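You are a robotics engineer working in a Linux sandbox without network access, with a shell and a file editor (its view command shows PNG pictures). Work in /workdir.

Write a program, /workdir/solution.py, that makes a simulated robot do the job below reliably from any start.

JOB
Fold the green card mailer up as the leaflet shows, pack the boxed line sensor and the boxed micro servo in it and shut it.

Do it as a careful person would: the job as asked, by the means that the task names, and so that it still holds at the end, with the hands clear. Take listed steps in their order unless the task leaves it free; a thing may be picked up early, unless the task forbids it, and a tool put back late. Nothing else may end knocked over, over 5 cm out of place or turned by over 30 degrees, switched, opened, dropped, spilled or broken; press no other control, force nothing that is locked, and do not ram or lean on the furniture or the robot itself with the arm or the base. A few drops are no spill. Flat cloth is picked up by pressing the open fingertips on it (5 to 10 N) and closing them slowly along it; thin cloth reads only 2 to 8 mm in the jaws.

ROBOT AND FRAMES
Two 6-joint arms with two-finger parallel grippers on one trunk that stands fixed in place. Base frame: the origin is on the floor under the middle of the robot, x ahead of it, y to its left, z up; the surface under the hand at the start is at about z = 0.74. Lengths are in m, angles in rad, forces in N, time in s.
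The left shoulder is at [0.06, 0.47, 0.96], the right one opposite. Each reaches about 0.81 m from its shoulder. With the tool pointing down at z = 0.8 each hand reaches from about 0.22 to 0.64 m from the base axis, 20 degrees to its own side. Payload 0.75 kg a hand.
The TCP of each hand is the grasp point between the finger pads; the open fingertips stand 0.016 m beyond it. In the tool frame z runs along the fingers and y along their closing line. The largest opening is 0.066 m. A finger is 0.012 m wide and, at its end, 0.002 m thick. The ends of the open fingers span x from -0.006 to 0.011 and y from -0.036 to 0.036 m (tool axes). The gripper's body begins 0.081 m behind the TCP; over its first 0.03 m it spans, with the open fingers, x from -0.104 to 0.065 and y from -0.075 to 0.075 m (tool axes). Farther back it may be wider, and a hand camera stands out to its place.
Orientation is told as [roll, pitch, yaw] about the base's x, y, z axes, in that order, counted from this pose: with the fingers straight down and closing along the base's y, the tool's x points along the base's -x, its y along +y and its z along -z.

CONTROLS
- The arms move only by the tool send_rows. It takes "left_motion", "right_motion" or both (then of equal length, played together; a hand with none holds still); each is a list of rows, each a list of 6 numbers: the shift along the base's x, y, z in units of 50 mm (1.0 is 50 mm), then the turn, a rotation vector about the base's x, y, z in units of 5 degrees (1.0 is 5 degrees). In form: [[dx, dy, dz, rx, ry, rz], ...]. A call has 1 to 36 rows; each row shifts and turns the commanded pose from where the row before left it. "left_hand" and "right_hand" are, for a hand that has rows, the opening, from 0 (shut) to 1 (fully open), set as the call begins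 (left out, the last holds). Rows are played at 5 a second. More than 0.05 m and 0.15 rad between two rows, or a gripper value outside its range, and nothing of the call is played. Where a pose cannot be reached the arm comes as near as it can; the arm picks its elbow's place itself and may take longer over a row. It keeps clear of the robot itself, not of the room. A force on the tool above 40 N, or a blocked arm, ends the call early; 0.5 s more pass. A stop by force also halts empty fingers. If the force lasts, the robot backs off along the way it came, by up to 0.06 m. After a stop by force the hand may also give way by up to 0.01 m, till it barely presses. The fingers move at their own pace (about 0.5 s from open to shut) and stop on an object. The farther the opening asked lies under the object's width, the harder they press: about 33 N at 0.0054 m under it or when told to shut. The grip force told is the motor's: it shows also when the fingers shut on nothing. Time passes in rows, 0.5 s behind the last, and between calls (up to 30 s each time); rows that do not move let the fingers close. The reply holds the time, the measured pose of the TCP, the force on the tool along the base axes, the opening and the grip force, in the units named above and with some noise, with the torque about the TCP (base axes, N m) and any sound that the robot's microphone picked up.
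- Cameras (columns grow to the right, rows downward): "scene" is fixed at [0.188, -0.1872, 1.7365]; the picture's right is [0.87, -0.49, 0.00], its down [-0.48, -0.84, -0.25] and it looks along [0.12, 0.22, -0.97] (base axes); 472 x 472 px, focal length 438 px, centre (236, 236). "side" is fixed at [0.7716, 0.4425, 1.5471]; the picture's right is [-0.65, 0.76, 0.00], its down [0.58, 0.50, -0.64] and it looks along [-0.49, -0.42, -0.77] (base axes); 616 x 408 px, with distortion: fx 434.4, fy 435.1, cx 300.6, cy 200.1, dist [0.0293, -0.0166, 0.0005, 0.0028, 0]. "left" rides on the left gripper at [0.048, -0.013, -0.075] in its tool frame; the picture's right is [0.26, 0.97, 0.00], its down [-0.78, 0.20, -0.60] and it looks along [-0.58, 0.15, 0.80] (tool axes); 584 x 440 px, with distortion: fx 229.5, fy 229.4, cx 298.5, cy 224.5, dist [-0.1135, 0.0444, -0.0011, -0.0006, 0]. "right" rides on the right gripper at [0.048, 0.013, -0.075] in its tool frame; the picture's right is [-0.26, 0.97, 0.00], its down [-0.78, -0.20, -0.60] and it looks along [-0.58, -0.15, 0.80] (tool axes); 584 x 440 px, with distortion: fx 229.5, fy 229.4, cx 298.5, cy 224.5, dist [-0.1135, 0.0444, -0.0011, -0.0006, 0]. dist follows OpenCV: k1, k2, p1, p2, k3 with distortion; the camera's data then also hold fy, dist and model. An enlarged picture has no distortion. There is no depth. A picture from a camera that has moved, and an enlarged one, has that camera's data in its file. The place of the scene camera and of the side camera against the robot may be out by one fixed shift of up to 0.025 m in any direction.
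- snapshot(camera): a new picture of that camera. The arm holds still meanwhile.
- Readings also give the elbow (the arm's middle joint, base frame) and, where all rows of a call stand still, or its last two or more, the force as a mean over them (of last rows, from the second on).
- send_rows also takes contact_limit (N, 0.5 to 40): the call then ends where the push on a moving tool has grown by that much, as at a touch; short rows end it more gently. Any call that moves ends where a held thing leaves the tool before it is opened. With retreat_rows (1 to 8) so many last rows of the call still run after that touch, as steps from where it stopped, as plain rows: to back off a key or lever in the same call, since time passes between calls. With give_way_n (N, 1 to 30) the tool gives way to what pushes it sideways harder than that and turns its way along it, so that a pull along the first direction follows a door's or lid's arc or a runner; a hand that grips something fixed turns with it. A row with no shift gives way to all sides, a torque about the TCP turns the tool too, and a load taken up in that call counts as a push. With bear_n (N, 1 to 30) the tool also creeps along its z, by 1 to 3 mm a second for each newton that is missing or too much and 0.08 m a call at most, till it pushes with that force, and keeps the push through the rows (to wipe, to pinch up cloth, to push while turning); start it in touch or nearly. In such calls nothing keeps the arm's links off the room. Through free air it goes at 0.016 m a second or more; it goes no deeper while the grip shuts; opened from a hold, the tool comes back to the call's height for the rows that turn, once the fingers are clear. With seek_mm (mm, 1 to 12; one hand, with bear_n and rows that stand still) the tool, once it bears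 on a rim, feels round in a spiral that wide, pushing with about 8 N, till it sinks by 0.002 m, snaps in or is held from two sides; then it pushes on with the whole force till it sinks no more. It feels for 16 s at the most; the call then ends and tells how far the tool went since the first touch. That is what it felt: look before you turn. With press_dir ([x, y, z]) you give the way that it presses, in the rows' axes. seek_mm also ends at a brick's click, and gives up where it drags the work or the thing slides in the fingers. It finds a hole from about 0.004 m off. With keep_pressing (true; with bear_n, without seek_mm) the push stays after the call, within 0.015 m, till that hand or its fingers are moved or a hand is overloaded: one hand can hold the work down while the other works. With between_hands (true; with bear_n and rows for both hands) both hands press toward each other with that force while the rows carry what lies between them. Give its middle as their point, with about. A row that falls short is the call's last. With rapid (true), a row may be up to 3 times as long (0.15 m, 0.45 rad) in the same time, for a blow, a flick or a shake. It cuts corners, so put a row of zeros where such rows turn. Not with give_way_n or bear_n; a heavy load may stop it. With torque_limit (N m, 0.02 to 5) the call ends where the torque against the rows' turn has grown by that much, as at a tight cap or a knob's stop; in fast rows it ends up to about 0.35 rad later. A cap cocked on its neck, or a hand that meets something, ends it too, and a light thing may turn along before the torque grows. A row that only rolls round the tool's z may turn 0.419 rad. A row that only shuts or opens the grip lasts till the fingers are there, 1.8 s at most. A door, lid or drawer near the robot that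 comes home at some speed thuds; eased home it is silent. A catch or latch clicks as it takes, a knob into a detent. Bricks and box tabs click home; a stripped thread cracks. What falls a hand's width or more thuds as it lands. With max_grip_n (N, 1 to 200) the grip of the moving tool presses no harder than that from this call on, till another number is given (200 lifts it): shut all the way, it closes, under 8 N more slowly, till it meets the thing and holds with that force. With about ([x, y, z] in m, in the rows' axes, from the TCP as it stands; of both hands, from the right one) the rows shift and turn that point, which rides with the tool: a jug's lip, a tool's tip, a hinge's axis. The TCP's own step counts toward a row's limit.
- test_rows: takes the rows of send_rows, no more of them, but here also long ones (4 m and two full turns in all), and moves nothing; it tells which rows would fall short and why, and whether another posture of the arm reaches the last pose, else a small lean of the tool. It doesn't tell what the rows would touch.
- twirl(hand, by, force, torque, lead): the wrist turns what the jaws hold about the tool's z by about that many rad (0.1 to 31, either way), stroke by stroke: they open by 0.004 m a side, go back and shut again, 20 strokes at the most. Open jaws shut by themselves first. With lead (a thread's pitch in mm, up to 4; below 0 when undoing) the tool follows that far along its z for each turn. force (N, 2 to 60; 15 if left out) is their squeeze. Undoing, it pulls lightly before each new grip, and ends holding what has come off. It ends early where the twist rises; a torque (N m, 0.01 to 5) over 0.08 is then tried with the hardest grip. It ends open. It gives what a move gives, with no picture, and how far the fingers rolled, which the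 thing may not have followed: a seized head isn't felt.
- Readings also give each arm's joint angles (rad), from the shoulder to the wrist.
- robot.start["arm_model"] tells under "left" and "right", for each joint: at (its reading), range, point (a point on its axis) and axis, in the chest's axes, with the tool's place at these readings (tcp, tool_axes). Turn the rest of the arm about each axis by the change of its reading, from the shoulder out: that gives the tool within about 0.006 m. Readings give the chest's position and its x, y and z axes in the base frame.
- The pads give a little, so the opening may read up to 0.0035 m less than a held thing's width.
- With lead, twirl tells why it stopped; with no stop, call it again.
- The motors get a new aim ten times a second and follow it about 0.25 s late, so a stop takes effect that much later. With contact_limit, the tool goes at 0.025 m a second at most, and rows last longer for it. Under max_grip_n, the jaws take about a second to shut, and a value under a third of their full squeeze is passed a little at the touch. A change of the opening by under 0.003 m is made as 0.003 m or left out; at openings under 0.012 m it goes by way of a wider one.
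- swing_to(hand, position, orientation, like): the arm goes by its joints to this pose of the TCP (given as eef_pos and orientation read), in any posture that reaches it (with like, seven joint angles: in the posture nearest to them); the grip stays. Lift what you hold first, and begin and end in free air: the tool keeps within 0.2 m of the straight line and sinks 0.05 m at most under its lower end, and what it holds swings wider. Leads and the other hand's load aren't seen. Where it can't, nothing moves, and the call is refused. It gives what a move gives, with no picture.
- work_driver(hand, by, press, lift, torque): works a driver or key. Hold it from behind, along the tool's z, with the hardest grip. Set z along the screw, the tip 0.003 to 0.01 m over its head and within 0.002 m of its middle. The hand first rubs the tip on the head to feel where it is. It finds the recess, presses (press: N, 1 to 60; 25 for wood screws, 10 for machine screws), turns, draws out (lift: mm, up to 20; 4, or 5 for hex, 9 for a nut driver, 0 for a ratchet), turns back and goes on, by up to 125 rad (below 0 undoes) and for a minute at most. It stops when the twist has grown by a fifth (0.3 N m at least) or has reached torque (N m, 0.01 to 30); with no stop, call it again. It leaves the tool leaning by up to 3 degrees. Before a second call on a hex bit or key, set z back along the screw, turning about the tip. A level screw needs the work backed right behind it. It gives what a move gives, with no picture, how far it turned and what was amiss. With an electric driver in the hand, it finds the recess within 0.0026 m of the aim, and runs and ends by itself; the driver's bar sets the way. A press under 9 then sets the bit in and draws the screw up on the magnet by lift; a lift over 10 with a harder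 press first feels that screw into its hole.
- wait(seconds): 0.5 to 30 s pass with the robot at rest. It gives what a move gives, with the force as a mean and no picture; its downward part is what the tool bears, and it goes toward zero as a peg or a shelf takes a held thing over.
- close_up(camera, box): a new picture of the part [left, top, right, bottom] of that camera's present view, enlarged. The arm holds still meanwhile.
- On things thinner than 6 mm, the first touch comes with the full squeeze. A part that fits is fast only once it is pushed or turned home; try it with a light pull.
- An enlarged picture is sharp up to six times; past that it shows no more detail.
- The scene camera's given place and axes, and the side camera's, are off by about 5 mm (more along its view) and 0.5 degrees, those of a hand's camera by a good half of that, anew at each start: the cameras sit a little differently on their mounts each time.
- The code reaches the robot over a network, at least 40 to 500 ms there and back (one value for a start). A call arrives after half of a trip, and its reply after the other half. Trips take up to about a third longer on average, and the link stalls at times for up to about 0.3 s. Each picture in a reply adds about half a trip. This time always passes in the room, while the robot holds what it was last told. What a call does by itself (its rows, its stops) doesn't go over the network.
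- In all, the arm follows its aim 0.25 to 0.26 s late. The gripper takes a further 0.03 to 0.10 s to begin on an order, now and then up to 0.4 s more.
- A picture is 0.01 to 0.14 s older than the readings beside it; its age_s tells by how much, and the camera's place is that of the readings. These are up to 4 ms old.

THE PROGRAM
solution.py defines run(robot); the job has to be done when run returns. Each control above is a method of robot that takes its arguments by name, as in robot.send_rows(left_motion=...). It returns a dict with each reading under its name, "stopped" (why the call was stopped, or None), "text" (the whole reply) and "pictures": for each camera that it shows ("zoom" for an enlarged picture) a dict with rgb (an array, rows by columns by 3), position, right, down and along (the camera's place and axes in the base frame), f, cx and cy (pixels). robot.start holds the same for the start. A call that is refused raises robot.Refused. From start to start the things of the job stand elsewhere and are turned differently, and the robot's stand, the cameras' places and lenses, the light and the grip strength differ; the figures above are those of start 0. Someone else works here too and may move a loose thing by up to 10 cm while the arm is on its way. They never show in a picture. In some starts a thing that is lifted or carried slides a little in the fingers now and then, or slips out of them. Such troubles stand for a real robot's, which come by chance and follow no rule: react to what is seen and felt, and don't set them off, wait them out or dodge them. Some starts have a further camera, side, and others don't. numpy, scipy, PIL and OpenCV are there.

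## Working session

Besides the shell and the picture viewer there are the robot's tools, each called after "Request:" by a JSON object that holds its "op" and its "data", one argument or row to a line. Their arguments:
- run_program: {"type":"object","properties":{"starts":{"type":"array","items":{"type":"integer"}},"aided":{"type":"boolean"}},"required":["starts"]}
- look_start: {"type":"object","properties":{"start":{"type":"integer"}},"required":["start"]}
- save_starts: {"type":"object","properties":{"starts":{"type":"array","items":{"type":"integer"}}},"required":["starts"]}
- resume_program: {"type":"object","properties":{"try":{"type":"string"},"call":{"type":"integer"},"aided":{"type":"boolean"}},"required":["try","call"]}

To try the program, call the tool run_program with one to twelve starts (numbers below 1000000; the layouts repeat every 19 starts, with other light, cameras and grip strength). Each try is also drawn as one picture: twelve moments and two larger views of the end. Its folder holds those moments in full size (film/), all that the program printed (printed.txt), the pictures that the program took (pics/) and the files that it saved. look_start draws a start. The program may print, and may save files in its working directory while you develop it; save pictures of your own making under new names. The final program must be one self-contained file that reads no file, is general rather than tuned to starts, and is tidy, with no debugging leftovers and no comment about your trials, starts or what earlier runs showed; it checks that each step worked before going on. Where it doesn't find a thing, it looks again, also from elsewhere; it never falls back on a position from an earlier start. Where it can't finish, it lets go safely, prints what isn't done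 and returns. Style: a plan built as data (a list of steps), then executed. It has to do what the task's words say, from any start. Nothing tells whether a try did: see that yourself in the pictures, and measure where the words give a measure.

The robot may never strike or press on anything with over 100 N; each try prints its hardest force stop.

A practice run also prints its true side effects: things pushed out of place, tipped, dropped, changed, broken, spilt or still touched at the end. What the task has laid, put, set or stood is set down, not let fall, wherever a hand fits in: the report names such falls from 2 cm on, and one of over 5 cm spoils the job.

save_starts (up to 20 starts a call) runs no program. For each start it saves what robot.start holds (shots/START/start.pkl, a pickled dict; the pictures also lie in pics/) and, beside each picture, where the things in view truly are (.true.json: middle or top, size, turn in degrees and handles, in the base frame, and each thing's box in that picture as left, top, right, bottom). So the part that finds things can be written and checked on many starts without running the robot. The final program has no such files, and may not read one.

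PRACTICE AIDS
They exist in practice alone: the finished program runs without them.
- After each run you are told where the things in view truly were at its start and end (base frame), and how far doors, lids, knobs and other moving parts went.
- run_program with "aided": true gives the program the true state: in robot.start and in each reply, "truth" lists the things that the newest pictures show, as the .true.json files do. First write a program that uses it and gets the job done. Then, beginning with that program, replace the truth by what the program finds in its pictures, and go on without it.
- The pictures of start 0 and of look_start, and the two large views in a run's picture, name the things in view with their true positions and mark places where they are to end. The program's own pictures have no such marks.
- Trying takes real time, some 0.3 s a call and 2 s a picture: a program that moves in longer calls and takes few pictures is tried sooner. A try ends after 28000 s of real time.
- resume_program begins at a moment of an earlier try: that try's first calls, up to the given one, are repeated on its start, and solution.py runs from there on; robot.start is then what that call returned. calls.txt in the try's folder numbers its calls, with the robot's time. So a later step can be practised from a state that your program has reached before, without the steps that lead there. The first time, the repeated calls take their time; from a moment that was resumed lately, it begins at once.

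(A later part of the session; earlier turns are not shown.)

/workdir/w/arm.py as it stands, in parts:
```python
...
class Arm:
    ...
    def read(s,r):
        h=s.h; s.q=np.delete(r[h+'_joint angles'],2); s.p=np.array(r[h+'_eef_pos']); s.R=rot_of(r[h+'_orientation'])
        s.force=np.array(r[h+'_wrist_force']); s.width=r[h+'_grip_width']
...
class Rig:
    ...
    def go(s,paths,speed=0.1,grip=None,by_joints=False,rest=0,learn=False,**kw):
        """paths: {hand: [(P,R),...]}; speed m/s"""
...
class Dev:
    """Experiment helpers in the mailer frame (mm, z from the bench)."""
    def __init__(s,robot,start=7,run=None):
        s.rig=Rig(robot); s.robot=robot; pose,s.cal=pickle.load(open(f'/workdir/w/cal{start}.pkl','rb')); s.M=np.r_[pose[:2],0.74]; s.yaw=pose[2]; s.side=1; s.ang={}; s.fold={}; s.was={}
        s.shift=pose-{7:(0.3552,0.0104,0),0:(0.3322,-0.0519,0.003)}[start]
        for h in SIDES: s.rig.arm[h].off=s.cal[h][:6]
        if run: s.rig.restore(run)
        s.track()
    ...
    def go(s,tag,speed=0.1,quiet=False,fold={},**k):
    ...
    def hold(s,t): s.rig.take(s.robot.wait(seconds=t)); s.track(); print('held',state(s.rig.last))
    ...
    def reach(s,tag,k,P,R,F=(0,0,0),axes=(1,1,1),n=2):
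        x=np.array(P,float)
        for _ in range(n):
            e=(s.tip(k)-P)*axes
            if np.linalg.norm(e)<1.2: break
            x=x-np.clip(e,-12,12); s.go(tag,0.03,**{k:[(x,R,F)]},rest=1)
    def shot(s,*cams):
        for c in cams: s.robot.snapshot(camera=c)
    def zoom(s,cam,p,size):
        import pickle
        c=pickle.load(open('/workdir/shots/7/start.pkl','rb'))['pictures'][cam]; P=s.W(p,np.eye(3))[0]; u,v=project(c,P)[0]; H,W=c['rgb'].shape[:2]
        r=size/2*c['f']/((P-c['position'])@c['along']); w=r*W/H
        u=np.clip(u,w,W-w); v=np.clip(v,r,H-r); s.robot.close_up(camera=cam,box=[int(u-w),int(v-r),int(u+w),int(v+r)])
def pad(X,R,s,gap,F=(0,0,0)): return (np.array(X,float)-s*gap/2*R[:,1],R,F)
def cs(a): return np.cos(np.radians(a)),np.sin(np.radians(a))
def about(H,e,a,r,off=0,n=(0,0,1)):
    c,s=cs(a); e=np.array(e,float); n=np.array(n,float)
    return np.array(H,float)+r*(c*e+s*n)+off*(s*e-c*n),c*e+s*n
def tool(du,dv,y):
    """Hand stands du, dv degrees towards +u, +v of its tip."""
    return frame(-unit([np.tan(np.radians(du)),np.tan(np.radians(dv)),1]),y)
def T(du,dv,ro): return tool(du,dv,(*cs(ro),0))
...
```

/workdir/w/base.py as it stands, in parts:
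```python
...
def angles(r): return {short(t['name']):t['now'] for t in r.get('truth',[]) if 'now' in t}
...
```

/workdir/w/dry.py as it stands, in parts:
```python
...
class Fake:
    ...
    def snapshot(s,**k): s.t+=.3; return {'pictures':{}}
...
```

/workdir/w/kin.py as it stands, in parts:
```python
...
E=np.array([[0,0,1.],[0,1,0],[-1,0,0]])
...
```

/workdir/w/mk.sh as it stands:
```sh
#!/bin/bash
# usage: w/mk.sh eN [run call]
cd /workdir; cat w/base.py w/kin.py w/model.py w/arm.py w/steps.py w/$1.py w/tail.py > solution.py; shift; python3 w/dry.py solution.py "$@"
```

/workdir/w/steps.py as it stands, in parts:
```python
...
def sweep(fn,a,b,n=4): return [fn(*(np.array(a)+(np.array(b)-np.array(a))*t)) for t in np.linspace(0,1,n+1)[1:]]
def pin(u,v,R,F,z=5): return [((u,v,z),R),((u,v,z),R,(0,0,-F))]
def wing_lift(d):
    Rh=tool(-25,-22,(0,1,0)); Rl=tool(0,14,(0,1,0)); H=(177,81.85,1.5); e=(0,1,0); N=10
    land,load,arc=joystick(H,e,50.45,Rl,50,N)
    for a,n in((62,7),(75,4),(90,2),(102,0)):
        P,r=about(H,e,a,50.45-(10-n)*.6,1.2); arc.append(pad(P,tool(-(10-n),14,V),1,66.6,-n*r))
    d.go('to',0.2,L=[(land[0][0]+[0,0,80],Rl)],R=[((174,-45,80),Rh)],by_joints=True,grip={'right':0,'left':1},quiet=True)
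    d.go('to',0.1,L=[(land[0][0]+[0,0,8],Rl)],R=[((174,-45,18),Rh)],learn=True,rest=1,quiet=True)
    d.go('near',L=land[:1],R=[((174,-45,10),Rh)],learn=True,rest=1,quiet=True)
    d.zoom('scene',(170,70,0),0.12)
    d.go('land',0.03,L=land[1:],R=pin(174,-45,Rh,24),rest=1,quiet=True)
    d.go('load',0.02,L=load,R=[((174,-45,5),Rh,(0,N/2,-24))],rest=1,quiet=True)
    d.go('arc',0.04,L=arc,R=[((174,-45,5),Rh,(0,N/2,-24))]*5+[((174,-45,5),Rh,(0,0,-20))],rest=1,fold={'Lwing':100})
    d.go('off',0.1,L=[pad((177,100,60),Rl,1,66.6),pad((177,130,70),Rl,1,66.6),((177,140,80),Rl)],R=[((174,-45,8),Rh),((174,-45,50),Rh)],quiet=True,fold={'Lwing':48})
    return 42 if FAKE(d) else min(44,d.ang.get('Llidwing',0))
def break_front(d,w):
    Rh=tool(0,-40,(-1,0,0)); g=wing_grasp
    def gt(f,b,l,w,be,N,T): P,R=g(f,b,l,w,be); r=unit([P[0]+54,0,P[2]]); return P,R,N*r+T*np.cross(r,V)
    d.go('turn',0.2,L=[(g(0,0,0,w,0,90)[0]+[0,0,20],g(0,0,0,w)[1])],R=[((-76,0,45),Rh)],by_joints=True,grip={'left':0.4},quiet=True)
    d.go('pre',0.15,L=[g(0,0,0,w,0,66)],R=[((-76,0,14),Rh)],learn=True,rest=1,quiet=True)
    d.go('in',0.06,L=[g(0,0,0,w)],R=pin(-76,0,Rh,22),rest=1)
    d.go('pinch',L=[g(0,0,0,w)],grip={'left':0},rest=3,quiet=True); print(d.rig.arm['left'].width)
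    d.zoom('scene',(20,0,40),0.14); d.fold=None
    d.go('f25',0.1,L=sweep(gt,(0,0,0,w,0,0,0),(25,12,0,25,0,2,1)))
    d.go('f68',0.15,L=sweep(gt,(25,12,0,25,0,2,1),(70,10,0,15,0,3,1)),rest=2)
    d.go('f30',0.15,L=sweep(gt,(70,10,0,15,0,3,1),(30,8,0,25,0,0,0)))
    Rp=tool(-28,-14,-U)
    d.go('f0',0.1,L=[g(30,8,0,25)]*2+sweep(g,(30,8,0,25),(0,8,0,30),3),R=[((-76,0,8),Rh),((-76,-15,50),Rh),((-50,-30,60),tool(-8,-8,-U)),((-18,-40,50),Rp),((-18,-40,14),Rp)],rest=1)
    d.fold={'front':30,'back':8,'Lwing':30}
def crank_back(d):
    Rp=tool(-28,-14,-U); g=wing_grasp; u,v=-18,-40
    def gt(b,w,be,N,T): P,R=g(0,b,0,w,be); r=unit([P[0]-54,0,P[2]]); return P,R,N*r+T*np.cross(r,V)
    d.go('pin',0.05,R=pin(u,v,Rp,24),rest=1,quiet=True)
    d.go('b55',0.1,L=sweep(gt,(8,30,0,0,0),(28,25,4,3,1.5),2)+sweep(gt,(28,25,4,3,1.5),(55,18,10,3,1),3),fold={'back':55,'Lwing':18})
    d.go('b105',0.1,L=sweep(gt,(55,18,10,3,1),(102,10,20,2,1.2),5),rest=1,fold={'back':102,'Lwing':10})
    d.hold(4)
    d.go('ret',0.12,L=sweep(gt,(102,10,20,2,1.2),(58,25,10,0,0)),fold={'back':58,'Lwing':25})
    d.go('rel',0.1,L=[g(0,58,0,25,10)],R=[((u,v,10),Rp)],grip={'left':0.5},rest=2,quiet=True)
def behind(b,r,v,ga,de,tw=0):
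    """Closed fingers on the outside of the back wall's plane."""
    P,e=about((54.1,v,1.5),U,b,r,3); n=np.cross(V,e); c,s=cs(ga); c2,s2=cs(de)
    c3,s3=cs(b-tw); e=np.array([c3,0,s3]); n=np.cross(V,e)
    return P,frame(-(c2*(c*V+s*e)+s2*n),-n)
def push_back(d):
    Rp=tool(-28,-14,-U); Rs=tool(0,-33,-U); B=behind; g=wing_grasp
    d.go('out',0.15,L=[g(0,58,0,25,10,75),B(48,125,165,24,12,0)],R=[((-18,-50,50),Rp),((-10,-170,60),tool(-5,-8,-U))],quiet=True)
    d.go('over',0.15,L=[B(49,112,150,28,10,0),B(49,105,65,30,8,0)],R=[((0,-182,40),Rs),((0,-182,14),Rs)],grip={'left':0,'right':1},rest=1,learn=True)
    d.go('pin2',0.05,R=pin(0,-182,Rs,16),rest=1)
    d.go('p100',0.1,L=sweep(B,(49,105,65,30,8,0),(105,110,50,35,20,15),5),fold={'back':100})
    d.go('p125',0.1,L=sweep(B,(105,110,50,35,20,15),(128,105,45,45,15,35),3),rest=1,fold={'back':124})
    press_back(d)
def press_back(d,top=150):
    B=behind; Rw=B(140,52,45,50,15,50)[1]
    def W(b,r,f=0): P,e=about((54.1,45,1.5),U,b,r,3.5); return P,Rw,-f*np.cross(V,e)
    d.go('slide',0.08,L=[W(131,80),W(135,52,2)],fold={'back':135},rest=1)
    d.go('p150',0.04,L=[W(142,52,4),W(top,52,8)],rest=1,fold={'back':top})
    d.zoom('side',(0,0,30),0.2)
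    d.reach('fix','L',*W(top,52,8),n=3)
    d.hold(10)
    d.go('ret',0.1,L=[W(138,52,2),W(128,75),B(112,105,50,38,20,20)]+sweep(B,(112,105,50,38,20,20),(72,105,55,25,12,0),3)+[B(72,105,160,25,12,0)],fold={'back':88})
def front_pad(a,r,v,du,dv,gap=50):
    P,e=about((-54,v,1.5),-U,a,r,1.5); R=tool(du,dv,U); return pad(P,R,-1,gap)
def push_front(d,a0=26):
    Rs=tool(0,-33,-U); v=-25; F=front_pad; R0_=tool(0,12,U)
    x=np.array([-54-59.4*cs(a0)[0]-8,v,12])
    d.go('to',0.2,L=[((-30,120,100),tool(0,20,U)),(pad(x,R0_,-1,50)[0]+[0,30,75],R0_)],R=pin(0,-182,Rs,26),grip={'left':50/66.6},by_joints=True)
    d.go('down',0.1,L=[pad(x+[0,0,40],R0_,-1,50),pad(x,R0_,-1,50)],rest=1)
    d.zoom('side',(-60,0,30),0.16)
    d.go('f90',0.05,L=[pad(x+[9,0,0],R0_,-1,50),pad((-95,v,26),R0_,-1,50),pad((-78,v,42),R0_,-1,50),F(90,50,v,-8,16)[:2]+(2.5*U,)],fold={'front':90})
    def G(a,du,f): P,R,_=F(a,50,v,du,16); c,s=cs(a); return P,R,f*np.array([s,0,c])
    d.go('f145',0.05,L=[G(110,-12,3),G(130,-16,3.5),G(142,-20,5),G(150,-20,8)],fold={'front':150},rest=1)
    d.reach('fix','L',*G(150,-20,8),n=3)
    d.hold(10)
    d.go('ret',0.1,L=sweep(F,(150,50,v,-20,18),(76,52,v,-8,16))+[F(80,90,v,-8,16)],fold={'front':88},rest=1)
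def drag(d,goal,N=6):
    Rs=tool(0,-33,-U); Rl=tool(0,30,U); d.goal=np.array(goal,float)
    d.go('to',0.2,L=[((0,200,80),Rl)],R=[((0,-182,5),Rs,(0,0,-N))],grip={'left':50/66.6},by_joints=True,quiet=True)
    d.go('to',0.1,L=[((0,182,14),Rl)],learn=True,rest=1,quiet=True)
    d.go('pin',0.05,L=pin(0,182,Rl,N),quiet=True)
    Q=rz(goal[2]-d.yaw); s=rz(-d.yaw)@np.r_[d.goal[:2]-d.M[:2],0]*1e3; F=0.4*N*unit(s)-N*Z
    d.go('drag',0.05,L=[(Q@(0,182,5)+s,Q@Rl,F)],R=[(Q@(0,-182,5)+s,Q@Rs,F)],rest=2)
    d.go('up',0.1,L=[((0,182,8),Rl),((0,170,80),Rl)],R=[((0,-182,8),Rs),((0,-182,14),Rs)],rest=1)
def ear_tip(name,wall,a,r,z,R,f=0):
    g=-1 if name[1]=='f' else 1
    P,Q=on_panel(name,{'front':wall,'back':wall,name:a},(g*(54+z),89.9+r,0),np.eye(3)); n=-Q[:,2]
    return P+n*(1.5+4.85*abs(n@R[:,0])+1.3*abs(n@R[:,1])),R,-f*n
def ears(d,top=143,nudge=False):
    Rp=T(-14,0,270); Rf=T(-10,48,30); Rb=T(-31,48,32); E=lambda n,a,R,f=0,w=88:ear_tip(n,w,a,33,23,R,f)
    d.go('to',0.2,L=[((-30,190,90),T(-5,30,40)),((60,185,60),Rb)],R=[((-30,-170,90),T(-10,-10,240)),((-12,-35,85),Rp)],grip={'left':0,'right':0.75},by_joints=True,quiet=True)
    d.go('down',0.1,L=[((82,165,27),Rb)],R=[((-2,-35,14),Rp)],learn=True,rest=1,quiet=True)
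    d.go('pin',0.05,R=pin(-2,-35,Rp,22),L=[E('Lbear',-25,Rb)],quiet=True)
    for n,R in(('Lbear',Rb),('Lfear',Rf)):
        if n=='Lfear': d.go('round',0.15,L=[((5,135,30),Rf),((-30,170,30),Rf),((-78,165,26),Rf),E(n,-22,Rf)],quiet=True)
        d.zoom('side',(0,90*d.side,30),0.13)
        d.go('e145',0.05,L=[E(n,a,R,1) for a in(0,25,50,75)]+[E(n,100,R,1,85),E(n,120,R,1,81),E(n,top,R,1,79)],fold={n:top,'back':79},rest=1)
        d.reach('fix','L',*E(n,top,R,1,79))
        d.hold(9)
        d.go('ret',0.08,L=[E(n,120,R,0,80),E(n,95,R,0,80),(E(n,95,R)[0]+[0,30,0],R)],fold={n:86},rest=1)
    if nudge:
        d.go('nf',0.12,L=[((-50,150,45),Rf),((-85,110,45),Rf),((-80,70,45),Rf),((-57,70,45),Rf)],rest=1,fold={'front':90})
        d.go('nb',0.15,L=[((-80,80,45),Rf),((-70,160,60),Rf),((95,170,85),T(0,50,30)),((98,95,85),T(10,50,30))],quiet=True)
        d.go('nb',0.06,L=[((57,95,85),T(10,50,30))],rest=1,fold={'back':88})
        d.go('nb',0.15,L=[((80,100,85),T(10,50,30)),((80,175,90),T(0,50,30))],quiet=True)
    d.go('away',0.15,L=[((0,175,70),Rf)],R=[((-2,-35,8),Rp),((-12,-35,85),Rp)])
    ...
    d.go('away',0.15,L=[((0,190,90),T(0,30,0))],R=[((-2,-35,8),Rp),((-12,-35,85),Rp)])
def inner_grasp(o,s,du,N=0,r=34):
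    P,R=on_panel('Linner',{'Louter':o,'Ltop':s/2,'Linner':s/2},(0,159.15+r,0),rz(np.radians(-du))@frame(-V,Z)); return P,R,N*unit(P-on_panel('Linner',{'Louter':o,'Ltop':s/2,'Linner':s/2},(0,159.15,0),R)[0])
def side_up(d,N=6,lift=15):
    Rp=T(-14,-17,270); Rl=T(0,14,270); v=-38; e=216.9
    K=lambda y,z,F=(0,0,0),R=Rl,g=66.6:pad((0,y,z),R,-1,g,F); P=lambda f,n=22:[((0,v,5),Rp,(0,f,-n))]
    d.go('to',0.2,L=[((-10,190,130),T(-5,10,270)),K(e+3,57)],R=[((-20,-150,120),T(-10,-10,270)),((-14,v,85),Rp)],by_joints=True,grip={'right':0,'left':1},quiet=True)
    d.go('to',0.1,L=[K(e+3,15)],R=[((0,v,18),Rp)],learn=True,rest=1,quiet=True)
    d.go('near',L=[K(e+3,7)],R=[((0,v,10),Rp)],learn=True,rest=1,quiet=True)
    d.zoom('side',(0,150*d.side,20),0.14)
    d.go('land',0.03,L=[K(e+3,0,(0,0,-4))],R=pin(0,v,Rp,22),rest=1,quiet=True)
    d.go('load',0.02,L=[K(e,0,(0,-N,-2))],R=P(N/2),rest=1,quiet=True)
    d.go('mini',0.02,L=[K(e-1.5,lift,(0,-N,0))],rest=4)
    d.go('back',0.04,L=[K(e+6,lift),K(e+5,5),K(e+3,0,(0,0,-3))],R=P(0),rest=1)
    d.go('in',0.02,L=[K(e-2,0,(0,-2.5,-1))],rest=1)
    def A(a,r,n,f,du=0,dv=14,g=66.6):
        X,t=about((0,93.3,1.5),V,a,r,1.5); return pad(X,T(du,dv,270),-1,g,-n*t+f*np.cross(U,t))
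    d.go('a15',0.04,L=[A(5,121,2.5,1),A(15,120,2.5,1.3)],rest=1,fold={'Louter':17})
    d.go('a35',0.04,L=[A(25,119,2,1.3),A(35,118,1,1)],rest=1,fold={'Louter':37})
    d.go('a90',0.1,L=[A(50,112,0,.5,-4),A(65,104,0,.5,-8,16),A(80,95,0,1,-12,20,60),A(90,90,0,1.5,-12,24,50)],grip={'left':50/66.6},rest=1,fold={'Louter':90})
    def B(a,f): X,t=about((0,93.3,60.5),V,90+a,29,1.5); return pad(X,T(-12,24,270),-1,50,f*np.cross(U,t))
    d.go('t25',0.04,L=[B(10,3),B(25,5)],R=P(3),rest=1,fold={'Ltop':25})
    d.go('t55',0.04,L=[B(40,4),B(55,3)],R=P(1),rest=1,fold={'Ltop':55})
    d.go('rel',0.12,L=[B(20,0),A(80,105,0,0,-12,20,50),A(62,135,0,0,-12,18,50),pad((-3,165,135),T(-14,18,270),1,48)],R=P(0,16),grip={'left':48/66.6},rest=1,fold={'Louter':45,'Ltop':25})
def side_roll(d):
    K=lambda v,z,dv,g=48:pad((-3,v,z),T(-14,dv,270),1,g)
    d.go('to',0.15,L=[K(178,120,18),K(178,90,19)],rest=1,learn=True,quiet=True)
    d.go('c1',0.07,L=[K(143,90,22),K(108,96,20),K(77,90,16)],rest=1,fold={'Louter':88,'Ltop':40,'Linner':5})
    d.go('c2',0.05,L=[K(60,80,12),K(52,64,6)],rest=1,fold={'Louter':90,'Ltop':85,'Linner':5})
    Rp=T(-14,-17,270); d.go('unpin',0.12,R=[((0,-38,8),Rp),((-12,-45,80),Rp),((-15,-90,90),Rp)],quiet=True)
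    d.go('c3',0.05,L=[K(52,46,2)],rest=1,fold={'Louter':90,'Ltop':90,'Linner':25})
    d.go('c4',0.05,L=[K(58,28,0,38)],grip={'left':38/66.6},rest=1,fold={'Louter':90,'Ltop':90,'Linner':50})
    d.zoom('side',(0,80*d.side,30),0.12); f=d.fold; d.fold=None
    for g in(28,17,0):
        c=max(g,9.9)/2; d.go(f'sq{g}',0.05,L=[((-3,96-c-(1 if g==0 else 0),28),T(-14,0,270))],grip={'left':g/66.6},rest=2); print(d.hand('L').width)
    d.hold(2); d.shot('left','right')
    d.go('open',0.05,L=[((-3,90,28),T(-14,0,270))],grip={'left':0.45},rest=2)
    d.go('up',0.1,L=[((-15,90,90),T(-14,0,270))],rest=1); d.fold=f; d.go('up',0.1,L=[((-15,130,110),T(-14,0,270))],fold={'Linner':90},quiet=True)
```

```bash
cd /workdir
cut -c1-200 runs/028_start7/printed.txt; echo; cut -c1-200 runs/027_start7/printed.txt; cat w/e14.py w/e15.py w/e16.py w/e17.py; cut -c1-200 runs/024_start7/printed.txt
```

```text
slide l[17.8 41.4 42.6]e[-2 -4 2]F[-2 2 5] M[327 4 741]-85/0 Lbackear=-2 Llidwing=28 Rbackear=-2 back=136 lid=1
p150 l[14.8 40.7 37.6]e[4 -4 7]F[8 2 14] M[327 4 741]-85/0 Lbackear=-8 Llidwing=28 Rbackear=-8 back=142 lid=1
fix l[12.1 40.9 34.4]e[5 -8 11]F[8 -1 16] M[327 4 741]-85/0 Lbackear=-20 Llidwing=28 Rbackear=-20 back=146 lid=1
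fix l[10.2 41.2 33.3]e[5 -12 14]F[8 -6 15] M[326 4 741]-85/0 Lbackear=-25 Llidwing=28 Rbackear=-25 back=148 lid=1
fix l[9.4 41.7 32.2]e[4 -16 15]F[8 -10 13] M[325 4 741]-84/0 Lbackear=-30 Llidwing=28 Rbackear=-30 back=149 lid=1
held M[323 5 741]-84/0 Lbackear=-62 Llidwing=28 Rbackear=-63 back=158 lid=-3
ret l[93.1 158.1 98.4]e[4 -2 -2]F[3 -2 -3] M[321 5 742]-83/0 Lbackear=-33 Llidwing=28 Rbackear=-33 lid=1
drag l[99.3 165.4 5.9]e[2 -2 1]F[-7 2 11] r[53.2 -195.6 6.0]e[3 -2 1]F[-5 2 7] M[388 -4 742]-90/0 Lbackear=-33 Llidwing=29 Rbackear=-33
up l[1.4 169.8 79.6]e[1 -0 -0]F[1 -0 -2] r[2.6 -183.5 15.0]e[3 -2 1]F[2 2 -2] M[388 -3 741]-90/0 Lbackear=-33 Llidwing=29 Rbackear=-33
to l[-93.1 4.1 86.9]e[-3 -1 -0]F[-2 5 0] r[1.3 -183.7 5.8]e[1 -2 1]F[-3 -4 34] M[388 -2 742]-90/0 Llidwing=29 Rbackear=-33 back=91 front=25
down l[-92.8 -21.0 10.0]e[-2 4 -2]F[-2 4 2] M[388 -2 742]-90/0 Llidwing=29 Rbackear=-33 back=91 front=25
f90 l[-32.3 -27.6 52.9]e[-2 -4 -2]F[-1 -7 -2] M[391 -2 742]-90/0 Llidwing=29 Rbackear=-33 Rinner=1 back=91 front=85
f145 l[12.0 -19.8 40.7]e[-0 3 5]F[-11 6 17] M[394 -3 741]-91/0 Lfrontear=-7 Llidwing=29 Rbackear=-33 Rfrontear=-7 back=89 front=142
STOPPED stopped in row 3 (right hand): the force on the tool passed its limit at 40 N (the readings are from after the stop); the commanded pose is now the measured one
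fix l[18.6 -20.1 40.7]e[-0 -0 -0]F[2 -2 3] M[404 -4 741]-93/0 Lfrontear=-16 Llidwing=29 Rbackear=-33 Rfrontear=-16 back=89 front=143 stopped in row 3 (right hand): the force on the tool passed its lim
HALT

e70 l[-27.2 100.8 30.1]e[-3 -2 4]F[-2 4 2] M[386 -1 741]-90/0 Lfrontear=76 Llidwing=28 Rfrontear=-1 Rtop=-1 back=81 front=91
e145 l[-44.2 58.2 26.9]e[-11 -7 1]F[-0 4 2] M[386 -1 741]-90/0 Lfrontear=159 Llidwing=28 Rfrontear=-1 Rtop=-1 back=81 front=73 lid=5
fix l[-33.0 63.2 25.8]e[-12 -9 0]F[-2 2 2] M[386 -1 741]-90/0 Lfrontear=138 Llidwing=28 Rfrontear=-1 Rtop=-1 back=81 front=73
fix l[-33.2 64.2 25.6]e[-12 -10 -0]F[1 -1 -2] M[386 -1 741]-90/0 Lfrontear=137 Llidwing=28 Rfrontear=-1 Rtop=-1 back=81 front=73
held M[386 -1 741]-90/0 Lfrontear=135 Llidwing=28 Rfrontear=-1 Rtop=-1 back=81 front=73
ret l[-25.3 105.7 27.3]e[2 -3 1]F[3 -2 -3] M[386 -1 741]-90/0 Lfrontear=83 Llidwing=28 Rfrontear=-1 Rtop=-1 back=81 front=73
e70 l[15.7 87.3 29.1]e[-8 -15 3]F[1 -1 -2] M[386 -2 741]-90/0 Lbackear=100 Lfrontear=83 Llidwing=28 Rfrontear=-1 Rtop=-1 back=84 front=73
e145 l[30.4 61.4 29.0]e[-1 -5 3]F[-3 3 2] M[386 -2 741]-90/0 Lbackear=138 Lfrontear=83 Llidwing=28 Rfrontear=-1 Rtop=-1 back=73 front=73 lid=5
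fix l[32.7 65.8 27.0]e[1 -6 4]F[1 -0 2] M[386 -2 741]-90/0 Lbackear=137 Lfrontear=83 Llidwing=28 Rfrontear=-1 back=73 front=73 lid=5
fix l[32.5 67.0 25.3]e[2 -5 3]F[-0 -1 2] M[386 -2 741]-90/0 Lbackear=136 Lfrontear=83 Llidwing=28 Rfrontear=-1 back=73 front=73 lid=5
held M[386 -2 741]-90/0 Lbackear=134 Lfrontear=83 Llidwing=28 Rfrontear=-1 back=73 front=73 lid=5
ret l[23.1 101.7 26.2]e[-4 -6 -0]F[2 -3 -3] M[386 -2 741]-90/0 Lbackear=79 Lfrontear=83 Llidwing=28 Rfrontear=-1 Rtop=-1 back=73 front=73
away l[17.0 154.8 50.8]e[-3 -5 1]F[-1 -1 -3] r[-3.3 -35.1 82.1]e[1 -0 -3]F[0 -1 -2] M[386 -3 741]-90/0 Lbackear=78 Lfrontear=83 Llidwing=28 Rfrontear=-1 back=73 front=73 lid=5
e70 r[-25.4 -100.5 28.9]e[-1 3 2]F[-2 -4 1] M[389 4 741]-89/0 Lbackear=78 Lfrontear=83 Rfrontear=76 Rtop=-1 back=73 front=89
e145 r[-43.2 -59.3 27.9]e[-10 6 2]F[-1 -3 1] M[389 4 741]-89/0 Lbackear=78 Lfrontear=83 Rfrontear=159 Rtop=-1 back=73 front=73 lid=5
fix r[-33.3 -64.4 25.6]e[-11 7 1]F[-3 -2 2] M[389 4 741]-89/0 Lbackear=78 Lfrontear=83 Rfrontear=139 Rtop=-1 back=73 front=73 lid=5
held M[389 4 741]-89/0 Lbackear=78 Lfrontear=83 Rfrontear=138 Rtop=-1 back=73 front=73 lid=5
ret r[-26.0 -109.2 26.7]e[1 -1 0]F[2 2 -2] M[389 4 741]-89/0 Lbackear=78 Lfrontear=83 Rfrontear=83 Rtop=-1 back=73 front=73
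e70 r[12.2 -84.3 28.4]e[-12 18 2]F[3 2 -2] M[389 7 741]-88/0 Lbackear=78 Lfrontear=83 Rbackear=100 Rfrontear=83 Rtop=-1 back=83 front=73
e145 r[24.8 -52.9 32.3]e[-6 14 6]F[-3 -2 2] M[389 7 741]-88/0 Lbackear=78 Lfrontear=83 Rbackear=129 Rfrontear=96 Rtop=-1 back=72 front=73 lid=5
fix r[24.9 -52.6 32.1]e[-13 26 12]F[-4 3 6] M[389 7 741]-88/0 Lbackear=78 Lfrontear=83 Rbackear=130 Rfrontear=95 Rtop=-1 back=73 front=73 lid=5
fix r[23.6 -53.9 32.1]e[-20 37 18]F[-5 6 8] M[389 7 741]-88/0 Lbackear=78 Lfrontear=83 Rbackear=128 Rfrontear=94 Rtop=-1 back=73 front=72 lid=5
held M[389 7 741]-88/0 Lbackear=78 Lfrontear=83 Rbackear=127 Rfrontear=94 Rtop=-1 back=73 front=72 lid=5
ret r[15.6 -90.5 32.6]e[-11 17 6]F[-2 1 0] M[389 7 741]-88/0 Lbackear=78 Lfrontear=83 Rbackear=80 Rfrontear=83 Rtop=-1 back=71 front=71
away l[-3.4 33.9 81.7]e[1 -1 -3]F[0 -0 -2] r[15.0 -150.6 49.3]e[-5 9 -1]F[-0 1 -3] M[389 8 741]-88/0 Lbackear=78 Lfrontear=83 Llidwing=28 Rbackear=61 Rfrontear=83 Rtop=-1 back=71 front=71 lid=5
def main(robot):
    d=Dev(robot); w=wing_lift(d)
    if w<25: return
    break_front(d,w); crank_back(d); push_back(d)
def main(robot):
    d=Dev(robot,run='024_start7'); d.fold={'front':26,'back':84,'lid':5,'Lwing':28}
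    drag(d,(0.39,0,0)); push_front(d)
def main(robot):
    d=Dev(robot,run='026_start7'); d.fold={'front':83,'back':81,'lid':5,'Lwing':28}
    d.go('up',0.15,L=[((-66,0,110),T(-8,16,0))],R=[((0,-182,8),T(0,-33,180)),((0,-182,40),T(0,-33,180))],quiet=True)
    ears(d); d.shot('scene')
    d.side=-1; ears(d); d.shot('scene','side')
def main(robot):
    d=Dev(robot,run='024_start7'); d.fold={'front':26,'back':124,'lid':4,'Lwing':28}
    press_back(d); drag(d,(0.395,0,0)); push_front(d)
    d.go('up',0.15,L=[((-66,0,110),T(-8,16,0))],R=[((0,-182,8),T(0,-33,180)),((0,-182,40),T(0,-33,180))],quiet=True)
    ears(d); d.side=-1; ears(d,nudge=True); d.shot('scene','side')
arc l[174.3 38.0 59.7]e[-1 -3 7]F[-5 5 5] r[175.0 -48.8 5.2]e[1 -4 0]F[4 4 21] M[356 11 742]-91/0 Llidwing=102
in l[178.9 102.0 21.2]e[-1 0 0]F[-4 3 2] r[-75.7 3.1 6.2]e[0 3 1]F[2 3 20] M[355 10 741]-91/0 Llidwing=52
0.0017
f25 l[138.7 106.3 131.9]e[1 -1 -0]F[3 -4 -4] M[350 10 765]-91/25 Llidwing=26 Louter=2 Router=2 back=8 front=25 lid=4
f68 l[7.3 114.5 217.6]e[10 6 -11]F[7 -1 -12] M[326 17 786]-86/55 Llidwing=15 Louter=1 Router=2 back=28 front=55 lid=-2
f30 l[144.1 112.3 149.1]e[13 5 7]F[3 0 3] M[339 21 768]-84/30 Llidwing=26 Louter=2 Router=3 back=14 front=30 lid=-4
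f0 l[175.0 103.8 32.7]e[-2 -2 -0]F[-4 1 2] r[-18.1 -39.7 15.0]e[-0 0 1]F[0 -1 2] M[336 18 743]-84/2 Llidwing=31 back=9 front=26
b55 l[123.4 106.8 107.3]e[4 -2 -2]F[4 -4 -7] M[336 18 742]-84/0 Llidwing=19 back=50 front=26 lid=4
b105 l[26.0 108.6 124.1]e[3 -1 0]F[4 0 -4] M[335 19 741]-83/0 Llidwing=12 back=97 front=26 lid=5
held M[335 19 741]-83/0 Llidwing=11 back=97 front=26 lid=5
ret l[110.9 105.2 115.4]e[0 -2 1]F[-2 1 3] M[335 18 741]-83/0 Llidwing=26 back=57 front=26 lid=1
over l[124.1 64.0 80.7]e[-1 -1 2]F[-3 3 2] r[-0.3 -180.8 14.9]e[-0 1 1]F[-1 -0 1] M[329 8 741]-85/0 Llidwing=28 back=49 lid=1
pin2 r[1.2 -181.8 6.0]e[1 0 1]F[1 4 10] M[329 5 742]-85/0 Llidwing=28 back=49 lid=1
p100 l[35.5 50.4 107.9]e[7 0 -1]F[4 -2 -3] M[327 4 743]-85/1 Llidwing=28 Router=1 back=100 lid=3
p125 l[-2.1 44.8 89.6]e[6 -0 4]F[3 -3 -2] M[327 4 742]-85/0 Llidwing=28 back=123 lid=4
p150 l[-25.5 43.5 59.1]e[12 -1 6]F[4 -1 6] M[327 4 742]-85/0 Lbackear=-4 Llidwing=28 Rbackear=-4 back=139 front=26 lid=18
held M[327 4 742]-85/0 Lbackear=-13 Llidwing=28 Rbackear=-13 back=142 front=26 lid=16
ret l[92.7 159.8 97.7]e[3 -0 -3]F[2 -2 -3] M[326 4 742]-85/0 Llidwing=28 lid=6
held M[326 4 742]-85/0 Llidwing=28 lid=6
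```

```bash
cd /workdir; python3 - <<'E'
s=open('w/steps.py').read()
# flatten wing
s=s.replace("""    d.go('rel',0.1,L=[g(0,58,0,25,10)],R=[((u,v,10),Rp)],grip={'left':0.5},rest=2,quiet=True)""",
"""    d.go('flat',0.1,L=sweep(g,(0,58,0,25,10),(0,55,0,-20,10),3),rest=4,fold={'back':55,'Lwing':-20})
    d.go('flat',0.1,L=sweep(g,(0,55,0,-20,10),(0,52,0,2,10),2),fold={'back':52,'Lwing':2},quiet=True)
    d.go('rel',0.1,L=[g(0,52,0,2,10)],grip={'left':0.5},rest=2,quiet=True)""")
a=s.index('def push_back'); b=s.index('def front_pad')
s=s[:a]+'''def push_back(d):
    Rp=tool(-28,-14,-U); Rs=tool(0,-33,-U); B=behind; g=wing_grasp
    d.go('out',0.15,L=[g(0,52,0,2,10,80),B(42,120,175,24,12,0)],R=[((-18,-40,10),Rp),((-18,-50,50),Rp),((-10,-170,60),tool(-5,-8,-U))],quiet=True,fold={'back':49})
    d.look('back')
    d.go('pin2',0.15,R=[((0,-182,40),Rs),((0,-182,14),Rs)],grip={'left':0,'right':1},L=[B(41,112,165,28,10,0)],rest=1,learn=True,quiet=True)
    d.go('over',0.1,L=[B(41,105,110,30,8,0),B(41,105,65,30,8,0)],R=pin(0,-182,Rs,16),rest=1)
    d.go('p100',0.1,L=sweep(B,(41,105,65,30,8,0),(105,110,50,35,20,15),5),fold={'back':100},quiet=True)
    d.go('p125',0.1,L=sweep(B,(105,110,50,35,20,15),(128,105,45,45,15,35),3),rest=1,fold={'back':124})
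    press_back(d)
def press_back(d,top=152):
    B=behind; Rw=B(140,52,45,50,15,50)[1]
    def W(b,r,f=0): P,e=about((54.1,45,1.5),U,b,r,3.5); return P,Rw,f*np.array([-0.3,0,-1])
    d.go('slide',0.08,L=[W(131,80),W(135,52,2)],fold={'back':135},rest=1,quiet=True)
    d.go('p150',0.04,L=[W(142,52,6),W(top,52,14)],rest=2,fold={'back':top})
    d.zoom('side',(0,0,30),0.2)
    d.hold(5); d.hold(7)
    d.go('ret',0.1,L=[W(138,52,2),W(128,75),B(112,105,50,38,20,20)]+sweep(B,(112,105,50,38,20,20),(76,105,55,25,12,0),3)+[B(76,105,170,25,12,0)],fold={'back':88,'Lbear':-30,'Rbear':-30})
'''+s[b:]
a=s.index('def push_front'); b=s.index('def drag')
s=s[:a]+'''def push_front(d,a0=26,top=152):
    Rs=tool(0,-33,-U); v=-25; F=front_pad; R0_=tool(0,12,U)
    x=np.array([-54-59.4*cs(a0)[0]-8,v,12])
    d.go('to',0.2,L=[((-30,120,100),tool(0,20,U)),(pad(x,R0_,-1,50)[0]+[0,30,75],R0_)],R=[((0,-182,14),Rs)],grip={'left':50/66.6},by_joints=True,quiet=True)
    d.look('front')
    d.go('down',0.1,L=[pad(x+[0,0,40],R0_,-1,50),pad(x,R0_,-1,50)],R=pin(0,-182,Rs,18),rest=1,quiet=True)
    d.zoom('side',(-60,0,30),0.16)
    d.go('f90',0.05,L=[pad(x+[9,0,0],R0_,-1,50),pad((-95,v,26),R0_,-1,50),pad((-78,v,42),R0_,-1,50),F(90,50,v,-8,16)[:2]+(2.5*U,)],fold={'front':90})
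    def G(a,du,f,k): P,R,_=F(a,50,v,du,16); return P,R,np.array([k,0,-f])
    d.go('f145',0.05,L=[G(110,-12,1,2.5),G(130,-16,2.5,2),G(142,-20,6,2),G(top,-20,14,4)],fold={'front':top},rest=2)
    d.hold(5); d.hold(7)
    d.go('ret',0.1,L=sweep(F,(150,50,v,-20,18),(80,52,v,-8,16))+[F(84,90,v,-8,16),((-60,0,110),T(-8,16,0))],R=pin(0,-182,Rs,18)[1:]*4+[((0,-182,8),Rs),((0,-182,40),Rs)],fold={'front':88,'Lfear':-30,'Rfear':-30},rest=1)
'''+s[b:]
a=s.index('def ears'); b=s.index('def inner_grasp')
s=s[:a]+'''def ears(d,top=150):
    Rp=T(-14,0,270); E=lambda n,a,du,f=0,w=88:ear_tip(n,w,a,33,23,T(du,48,30),f); Rf=T(-10,48,30)
    d.go('to',0.2,L=[((-30,190,90),T(-5,30,40)),((60,190,60),T(-15,48,30))],R=[((-30,-170,90),T(-10,-10,240)),((-12,-35,85),Rp)],grip={'left':0,'right':0.75},by_joints=True,quiet=True)
    d.look('ears')
    d.go('down',0.12,L=[((112,165,30),T(-10,48,30))],R=[((-2,-35,14),Rp)],learn=True,rest=1,quiet=True)
    d.go('pin',0.05,R=pin(-2,-35,Rp,20),L=[E('Lbear',-62,-10)],quiet=True)
    for n,du in(('Lbear',(-12,-18,-25,-31,-31,-31,-31)),('Lfear',(-14,-12,-10,-6,-2,2,4))):
        if n=='Lfear': d.go('round',0.15,L=[((5,135,30),Rf),((-30,175,30),Rf),((-108,165,28),T(-14,48,30)),E(n,-62,-14)],quiet=True)
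        d.zoom('side',(0,90*d.side,30),0.13)
        d.go('e145',0.06,L=[E(n,a,t,f,w) for (a,f,w),t in zip(((-25,.5,88),(10,1,88),(45,1,88),(75,1,88),(100,1,86),(125,1,82),(top,1,80)),du)],fold={n:top,'back':80,'front':80},rest=1)
        d.reach('fix','L',*E(n,top,du[-1],1,80),n=1)
        d.hold(10)
        d.go('ret',0.08,L=[E(n,120,du[-2],0,80),E(n,98,du[-3],0,80),(E(n,98,du[-3])[0]+[0,32,0],E(n,98,du[-3])[1])],fold={n:88},rest=1)
    d.go('away',0.15,L=[((-10,175,70),Rf)],R=[((-2,-35,8),Rp),((-12,-35,85),Rp)],quiet=True)
def nudge(d):
    Rp=T(-14,0,270); Rf=T(-10,48,30); Rn=T(10,50,30)
    d.go('pin',0.1,R=[((-2,-35,14),Rp)]+pin(-2,-35,Rp,15),L=[((-50,170,50),Rf)],quiet=True)
    d.go('nf',0.12,L=[((-95,150,45),Rf),((-95,70,45),Rf),((-57,70,45),Rf)],rest=1,fold={'front':90})
    d.go('nb',0.15,L=[((-80,80,45),Rf),((-70,160,60),Rf),((105,170,85),T(0,50,30)),((108,80,85),Rn)],quiet=True)
    d.go('nb',0.06,L=[((57,80,85),Rn)],rest=1,fold={'back':88})
    d.go('nb',0.15,L=[((85,90,85),Rn),((85,175,90),T(0,50,30))],quiet=True)
    d.go('away',0.15,L=[((0,190,90),T(0,30,0))],R=[((-2,-35,8),Rp),((-12,-35,85),Rp)])
'''+s[b:]
s=s.replace("""grip={'right':0,'left':1},quiet=True)
    d.go('to',0.1,L=[K(e+3,15)]""","""grip={'right':0,'left':1},quiet=True)
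    d.look('side')
    d.go('to',0.1,L=[K(e+3,15)]""")
s=s.replace("""grip={'right':0,'left':1},quiet=True)
    d.go('to',0.1,L=[(land[0][0]+[0,0,8],Rl)],R=[((174""","""grip={'right':0,'left':1},quiet=True)
    d.look('wing')
    d.go('to',0.1,L=[(land[0][0]+[0,0,8],Rl)],R=[((174""")
s=s.replace("""    d.go('pre',0.15,L=[g(0,0,0,w,0,66)]""","""    d.look('pinch')
    d.go('pre',0.15,L=[g(0,0,0,w,0,66)]""")
s=s.replace("""    d.go('pin',0.05,R=pin(u,v,Rp,24),rest=1,quiet=True)""","""    d.look('crank')
    d.go('pin',0.05,R=pin(u,v,Rp,24),rest=1,quiet=True)""")
s=s.replace("""    d.go('to',0.1,L=[((0,182,14),Rl)]""","""    d.look('drag')
    d.go('to',0.1,L=[((0,182,14),Rl)]""")
s=s.replace("""    d.go('to',0.15,L=[K(178,120,18)""","""    d.look('roll')
    d.go('to',0.15,L=[K(178,120,18)""")
s=s.replace("""    d.hold(2); d.shot('left','right')""","""    d.hold(2); d.look('shut')""")
open('w/steps.py','w').write(s)
s=open('w/arm.py').read()
s=s.replace("""    def shot(s,*cams):""","""    def look(s,tag):
        if 'Fake' in str(s.robot): return
        for c in('left','right','scene'):
            r=s.robot.snapshot(camera=c)
            pickle.dump({'tag':tag,'side':s.side,'r':r,'M':s.M,'yaw':s.yaw,'fold':s.fold,'ang':s.ang},open(f"look_{r['time_s']:06.1f}_{tag}_{c}.pkl",'wb'))
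            s.ang.update(angles(r))
    def shot(s,*cams):""")
s=s.replace("""        s.rig=Rig(robot); s.robot=robot;""","""        if run is None: start=0 if abs(robot.start['left_eef_pos'][1]-0.0828)<1e-3 else 7
        s.rig=Rig(robot); s.robot=robot;""")
open('w/arm.py','w').write(s)
E
cat > w/e22.py <<'E'
def main(robot):
    d=Dev(robot); w=wing_lift(d)
    if w<25: return
    break_front(d,w); crank_back(d); push_back(d); drag(d,(0.398,0,0)); push_front(d)
    ears(d); d.side=-1; ears(d); nudge(d); side_up(d); side_roll(d)
    d.side=1; side_up(d); side_roll(d)
    d.go('park',0.2,L=[((-40,300,200),T(0,0,300))],R=[((-40,-300,200),T(0,0,240))],by_joints=True); d.look('end')
E
w/mk.sh e22
```

```text
sim time 335flat n=11 table=-10.60 lim=0.05 l[0.32 1.17 1.11 1.47 1.63 1.50]
flat n=4 table=-1.94 lim=0.13 l[0.33 0.88 1.58 1.57 1.26 1.43]
out n=17 table=7.35 lim=0.06 l[0.20 1.16 1.08 1.23 1.68 1.85] r[0.84 0.39 1.92 -0.00 0.68 -0.77]
pin2 n=8 table=7.78 lim=0.06 l[0.23 1.16 1.06 1.18 1.65 1.90] r[0.58 0.50 2.10 1.14 0.53 -2.06]
over n=10 table=9.89 lim=-0.02 l[0.41 1.24 0.85 1.24 1.52 2.06] r[0.58 0.53 2.10 1.18 0.52 -2.11]
p100 n=7 lim=0.07 lfinger-lid=-5 lfinger-Lwing=-5 l[0.58 0.68 1.61 1.11 1.08 1.30]
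p125 n=4 lfinger-lid=-6 lfinger-Lwing=-7 l[0.70 0.56 1.79 1.05 0.80 1.37]
slide n=5 lfinger-lid=3 l[0.68 0.73 1.61 0.92 0.84 1.50]
drag n=7 ld405-Lwing=0 l[0.53 0.58 1.96 0.90 0.52 -1.84] r[0.49 0.59 1.97 1.03 0.59 -2.01]
pin n=14 lfinger-Lbear=-4 l[0.52 0.78 1.64 1.31 0.61 -1.75] r[1.02 0.85 1.28 -0.32 0.90 -1.97]
e145 n=12 lfinger-Lbear=-4 l[0.75 0.67 1.91 2.30 0.37 -2.57]
round n=11 plate=28.54 lfinger-Lfear=-4 l[0.81 0.52 2.27 2.22 0.54 -2.52]
e145 n=12 lfinger-Lfear=-2 l[0.71 0.65 1.90 1.46 0.61 -1.80]
pin n=14 rd405-Rwing=0 rfinger-Rwing=2 rfinger-Rbear=-4 l[1.03 0.85 1.30 -0.34 0.85 -1.92] r[0.51 0.78 1.63 1.33 0.66 -1.80]
e145 n=12 rfinger-Rbear=-4 rd405-Rwing=5 r[0.74 0.68 1.90 2.32 0.41 -2.61]
round n=11 plate=28.54 rfinger-Rfear=-4 r[0.79 0.53 2.26 2.24 0.59 -2.57]
e145 n=12 rfinger-Rfear=-2 r[0.70 0.66 1.89 1.48 0.66 -1.85]
nb n=6 rfinger-Rwing=-8 r[0.52 0.72 1.51 1.07 0.94 -1.46]
a90 n=6 rfinger-Rinner=-3 r[0.84 0.44 1.74 0.21 0.54 -2.54]
land n=10 rfinger-Rtop=1 rfinger-Rinner=2 l[0.64 0.56 1.88 0.28 0.56 -2.75] r[0.94 0.73 1.57 -0.08 0.47 -2.22]
load n=3 rfinger-Rtop=1 rfinger-Rinner=2 l[0.64 0.56 1.87 0.28 0.57 -2.75] r[0.94 0.73 1.57 -0.08 0.47 -2.22]
mini n=8 rfinger-Rtop=1 rfinger-Rinner=2 l[0.64 0.53 1.86 0.26 0.60 -2.72]
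back n=6 rfinger-Rtop=1 rfinger-Rinner=2 l[0.64 0.56 1.88 0.28 0.56 -2.75] r[0.94 0.73 1.57 -0.08 0.47 -2.22]
in n=3 rfinger-Rtop=1 rfinger-Rinner=2 l[0.65 0.56 1.86 0.28 0.57 -2.74]
a15 n=5 rfinger-Rtop=1 rfinger-Rinner=2 l[0.66 0.50 1.84 0.24 0.65 -2.68]
a35 n=7 rfinger-Rtop=1 rfinger-Rinner=2 l[0.69 0.45 1.77 0.19 0.75 -2.59]
a90 n=6 rfinger-Rtop=1 rfinger-Rinner=2 lfinger-Linner=-3 l[0.85 0.44 1.75 0.19 0.49 -2.50]
t25 n=3 rfinger-Rtop=1 rfinger-Rinner=2 l[0.87 0.47 1.71 0.17 0.50 -2.46] r[0.94 0.73 1.57 -0.08 0.47 -2.22]
t55 n=3 rfinger-Rtop=1 rfinger-Rinner=2 l[0.89 0.51 1.67 0.16 0.49 -2.44] r[0.94 0.73 1.57 -0.08 0.47 -2.22]
rel n=9 rfinger-Rtop=1 rfinger-Rinner=2 l[0.69 0.19 2.02 0.11 0.53 -2.59] r[0.94 0.73 1.57 -0.08 0.47 -2.22]
to n=3 rfinger-Rtop=1 rfinger-Rinner=2 l[0.65 0.27 2.10 0.24 0.37 -2.77]
c1 n=9 rfinger-Rtop=1 rfinger-Rinner=2 l[0.87 0.44 1.78 -0.06 0.52 -2.28]
c2 n=5 rfinger-Rtop=1 rfinger-Rinner=2 l[0.96 0.59 1.58 -0.27 0.72 -2.04]
unpin n=11 rfinger-Rtop=2 rfinger-Rinner=2 r[0.89 0.43 1.79 -0.04 0.56 -2.30]
```

```bash
cd /workdir; python3 - <<'E'
s=open('w/steps.py').read()
a=s.index("    d.go('b105'"); b=s.index('def behind')
s=s[:a]+"""    d.go('b105',0.1,L=sweep(gt,(55,18,10,3,1),(110,10,24,2,1.2),5),rest=1,fold={'back':108,'Lwing':10})
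    d.go('flat',0.1,L=sweep(gt,(110,10,24,2,1.2),(110,-20,24,2,1.2),3),rest=1,fold={'Lwing':-20},quiet=True)
    d.hold(3)
    d.go('ret',0.12,L=sweep(gt,(110,-20,24,2,1.2),(95,3,20,1,0.5),2)+sweep(gt,(95,3,20,1,0.5),(60,3,15,0,0)),fold={'back':60,'Lwing':3})
    d.go('rel',0.1,L=[g(0,60,0,3,15)],grip={'left':0.5},rest=2,quiet=True)
"""+s[b:]
s=s.replace("L=[g(0,52,0,2,10,80),B(42,120,175,24,12,0)]","L=[g(0,60,0,3,15,80),B(48,120,175,28,8,0)]").replace("fold={'back':49})","fold={'back':55})")
s=s.replace("B(41,112,165,28,10,0)","B(48,112,165,28,8,0)").replace("B(41,105,110,30,8,0),B(41,105,65,30,8,0)","B(48,105,110,30,8,0),B(48,105,65,30,8,0)").replace("sweep(B,(41,105,65","sweep(B,(48,105,65")
s=s.replace("E=lambda n,a,du,f=0,w=88:ear_tip(n,w,a,33,23,T(du,48,30),f)","E=lambda n,a,du,f=0,w=88:ear_tip(n,w,a,33,23,T(du,np.interp(a,(-25,45),(54,48)) if n[1]=='b' else 48,30),f)")
s=s.replace("L=[((112,165,30),T(-10,48,30))]","L=[((112,165,30),T(-10,54,30))]")
s=s.replace("((-108,165,28),T(-14,48,30)),E(n,-62,-14)]","((-102,165,28),T(-4,48,30)),E(n,-62,-6)]").replace("('Lfear',(-14,-12,","('Lfear',(-9,-12,")
s=s.replace("Rn=T(10,50,30)\n    d.go('pin',0.1","Rn=T(28,50,30)\n    d.go('pin',0.1")
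s=s.replace("v=-38; e=216.9","v=-33; e=216.9").replace("R=[((0,-38,8),Rp),((-12,-45,80),Rp)","R=[((0,-33,8),Rp),((-12,-42,80),Rp)")
open('w/steps.py','w').write(s)
E
w/mk.sh e22
```

```text
sim time 331flat n=6 lfinger-Lwing=-2 l[0.47 0.49 1.97 1.34 0.98 0.49]
ret n=10 lfinger-Lwing=0 l[0.35 0.78 1.67 1.51 1.19 1.34]
over n=10 lim=0.09 l[0.42 1.13 1.01 1.22 1.45 1.92] r[0.58 0.53 2.10 1.18 0.52 -2.11]
p100 n=6 lfinger-lid=-5 lfinger-Lwing=-5 l[0.58 0.68 1.61 1.11 1.08 1.30]
p125 n=4 lfinger-lid=-6 lfinger-Lwing=-7 l[0.70 0.56 1.79 1.05 0.80 1.37]
slide n=5 lfinger-lid=3 l[0.68 0.73 1.61 0.92 0.84 1.50]
drag n=7 ld405-Lwing=0 l[0.53 0.58 1.96 0.90 0.52 -1.84] r[0.49 0.59 1.97 1.03 0.59 -2.01]
pin n=14 lfinger-Lbear=-4 l[0.49 0.81 1.65 1.45 0.70 -1.94] r[1.02 0.85 1.28 -0.32 0.90 -1.97]
e145 n=12 lfinger-Lbear=-3 l[0.75 0.67 1.91 2.30 0.37 -2.57]
round n=10 lfinger-Lfear=-4 l[0.76 0.54 2.22 1.95 0.56 -2.30]
e145 n=12 lfinger-Lfear=-4 l[0.71 0.65 1.90 1.46 0.61 -1.80]
pin n=14 rd405-Rwing=4 rfinger-Rbear=-3 l[1.03 0.85 1.30 -0.34 0.85 -1.92] r[0.47 0.81 1.64 1.47 0.75 -1.98]
e145 n=12 rfinger-Rbear=-4 r[0.74 0.68 1.90 2.32 0.41 -2.61]
round n=10 rfinger-Rfear=-4 r[0.74 0.54 2.21 1.97 0.61 -2.35]
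e145 n=12 rfinger-Rfear=-4 r[0.70 0.66 1.89 1.48 0.66 -1.85]
nb n=6 rfinger-Rwing=-8 r[0.49 0.86 1.25 0.95 1.22 -1.27]
a90 n=6 rfinger-Rinner=-3 r[0.84 0.44 1.74 0.21 0.54 -2.54]
a90 n=6 lfinger-Linner=-3 l[0.85 0.44 1.75 0.19 0.49 -2.50]
```

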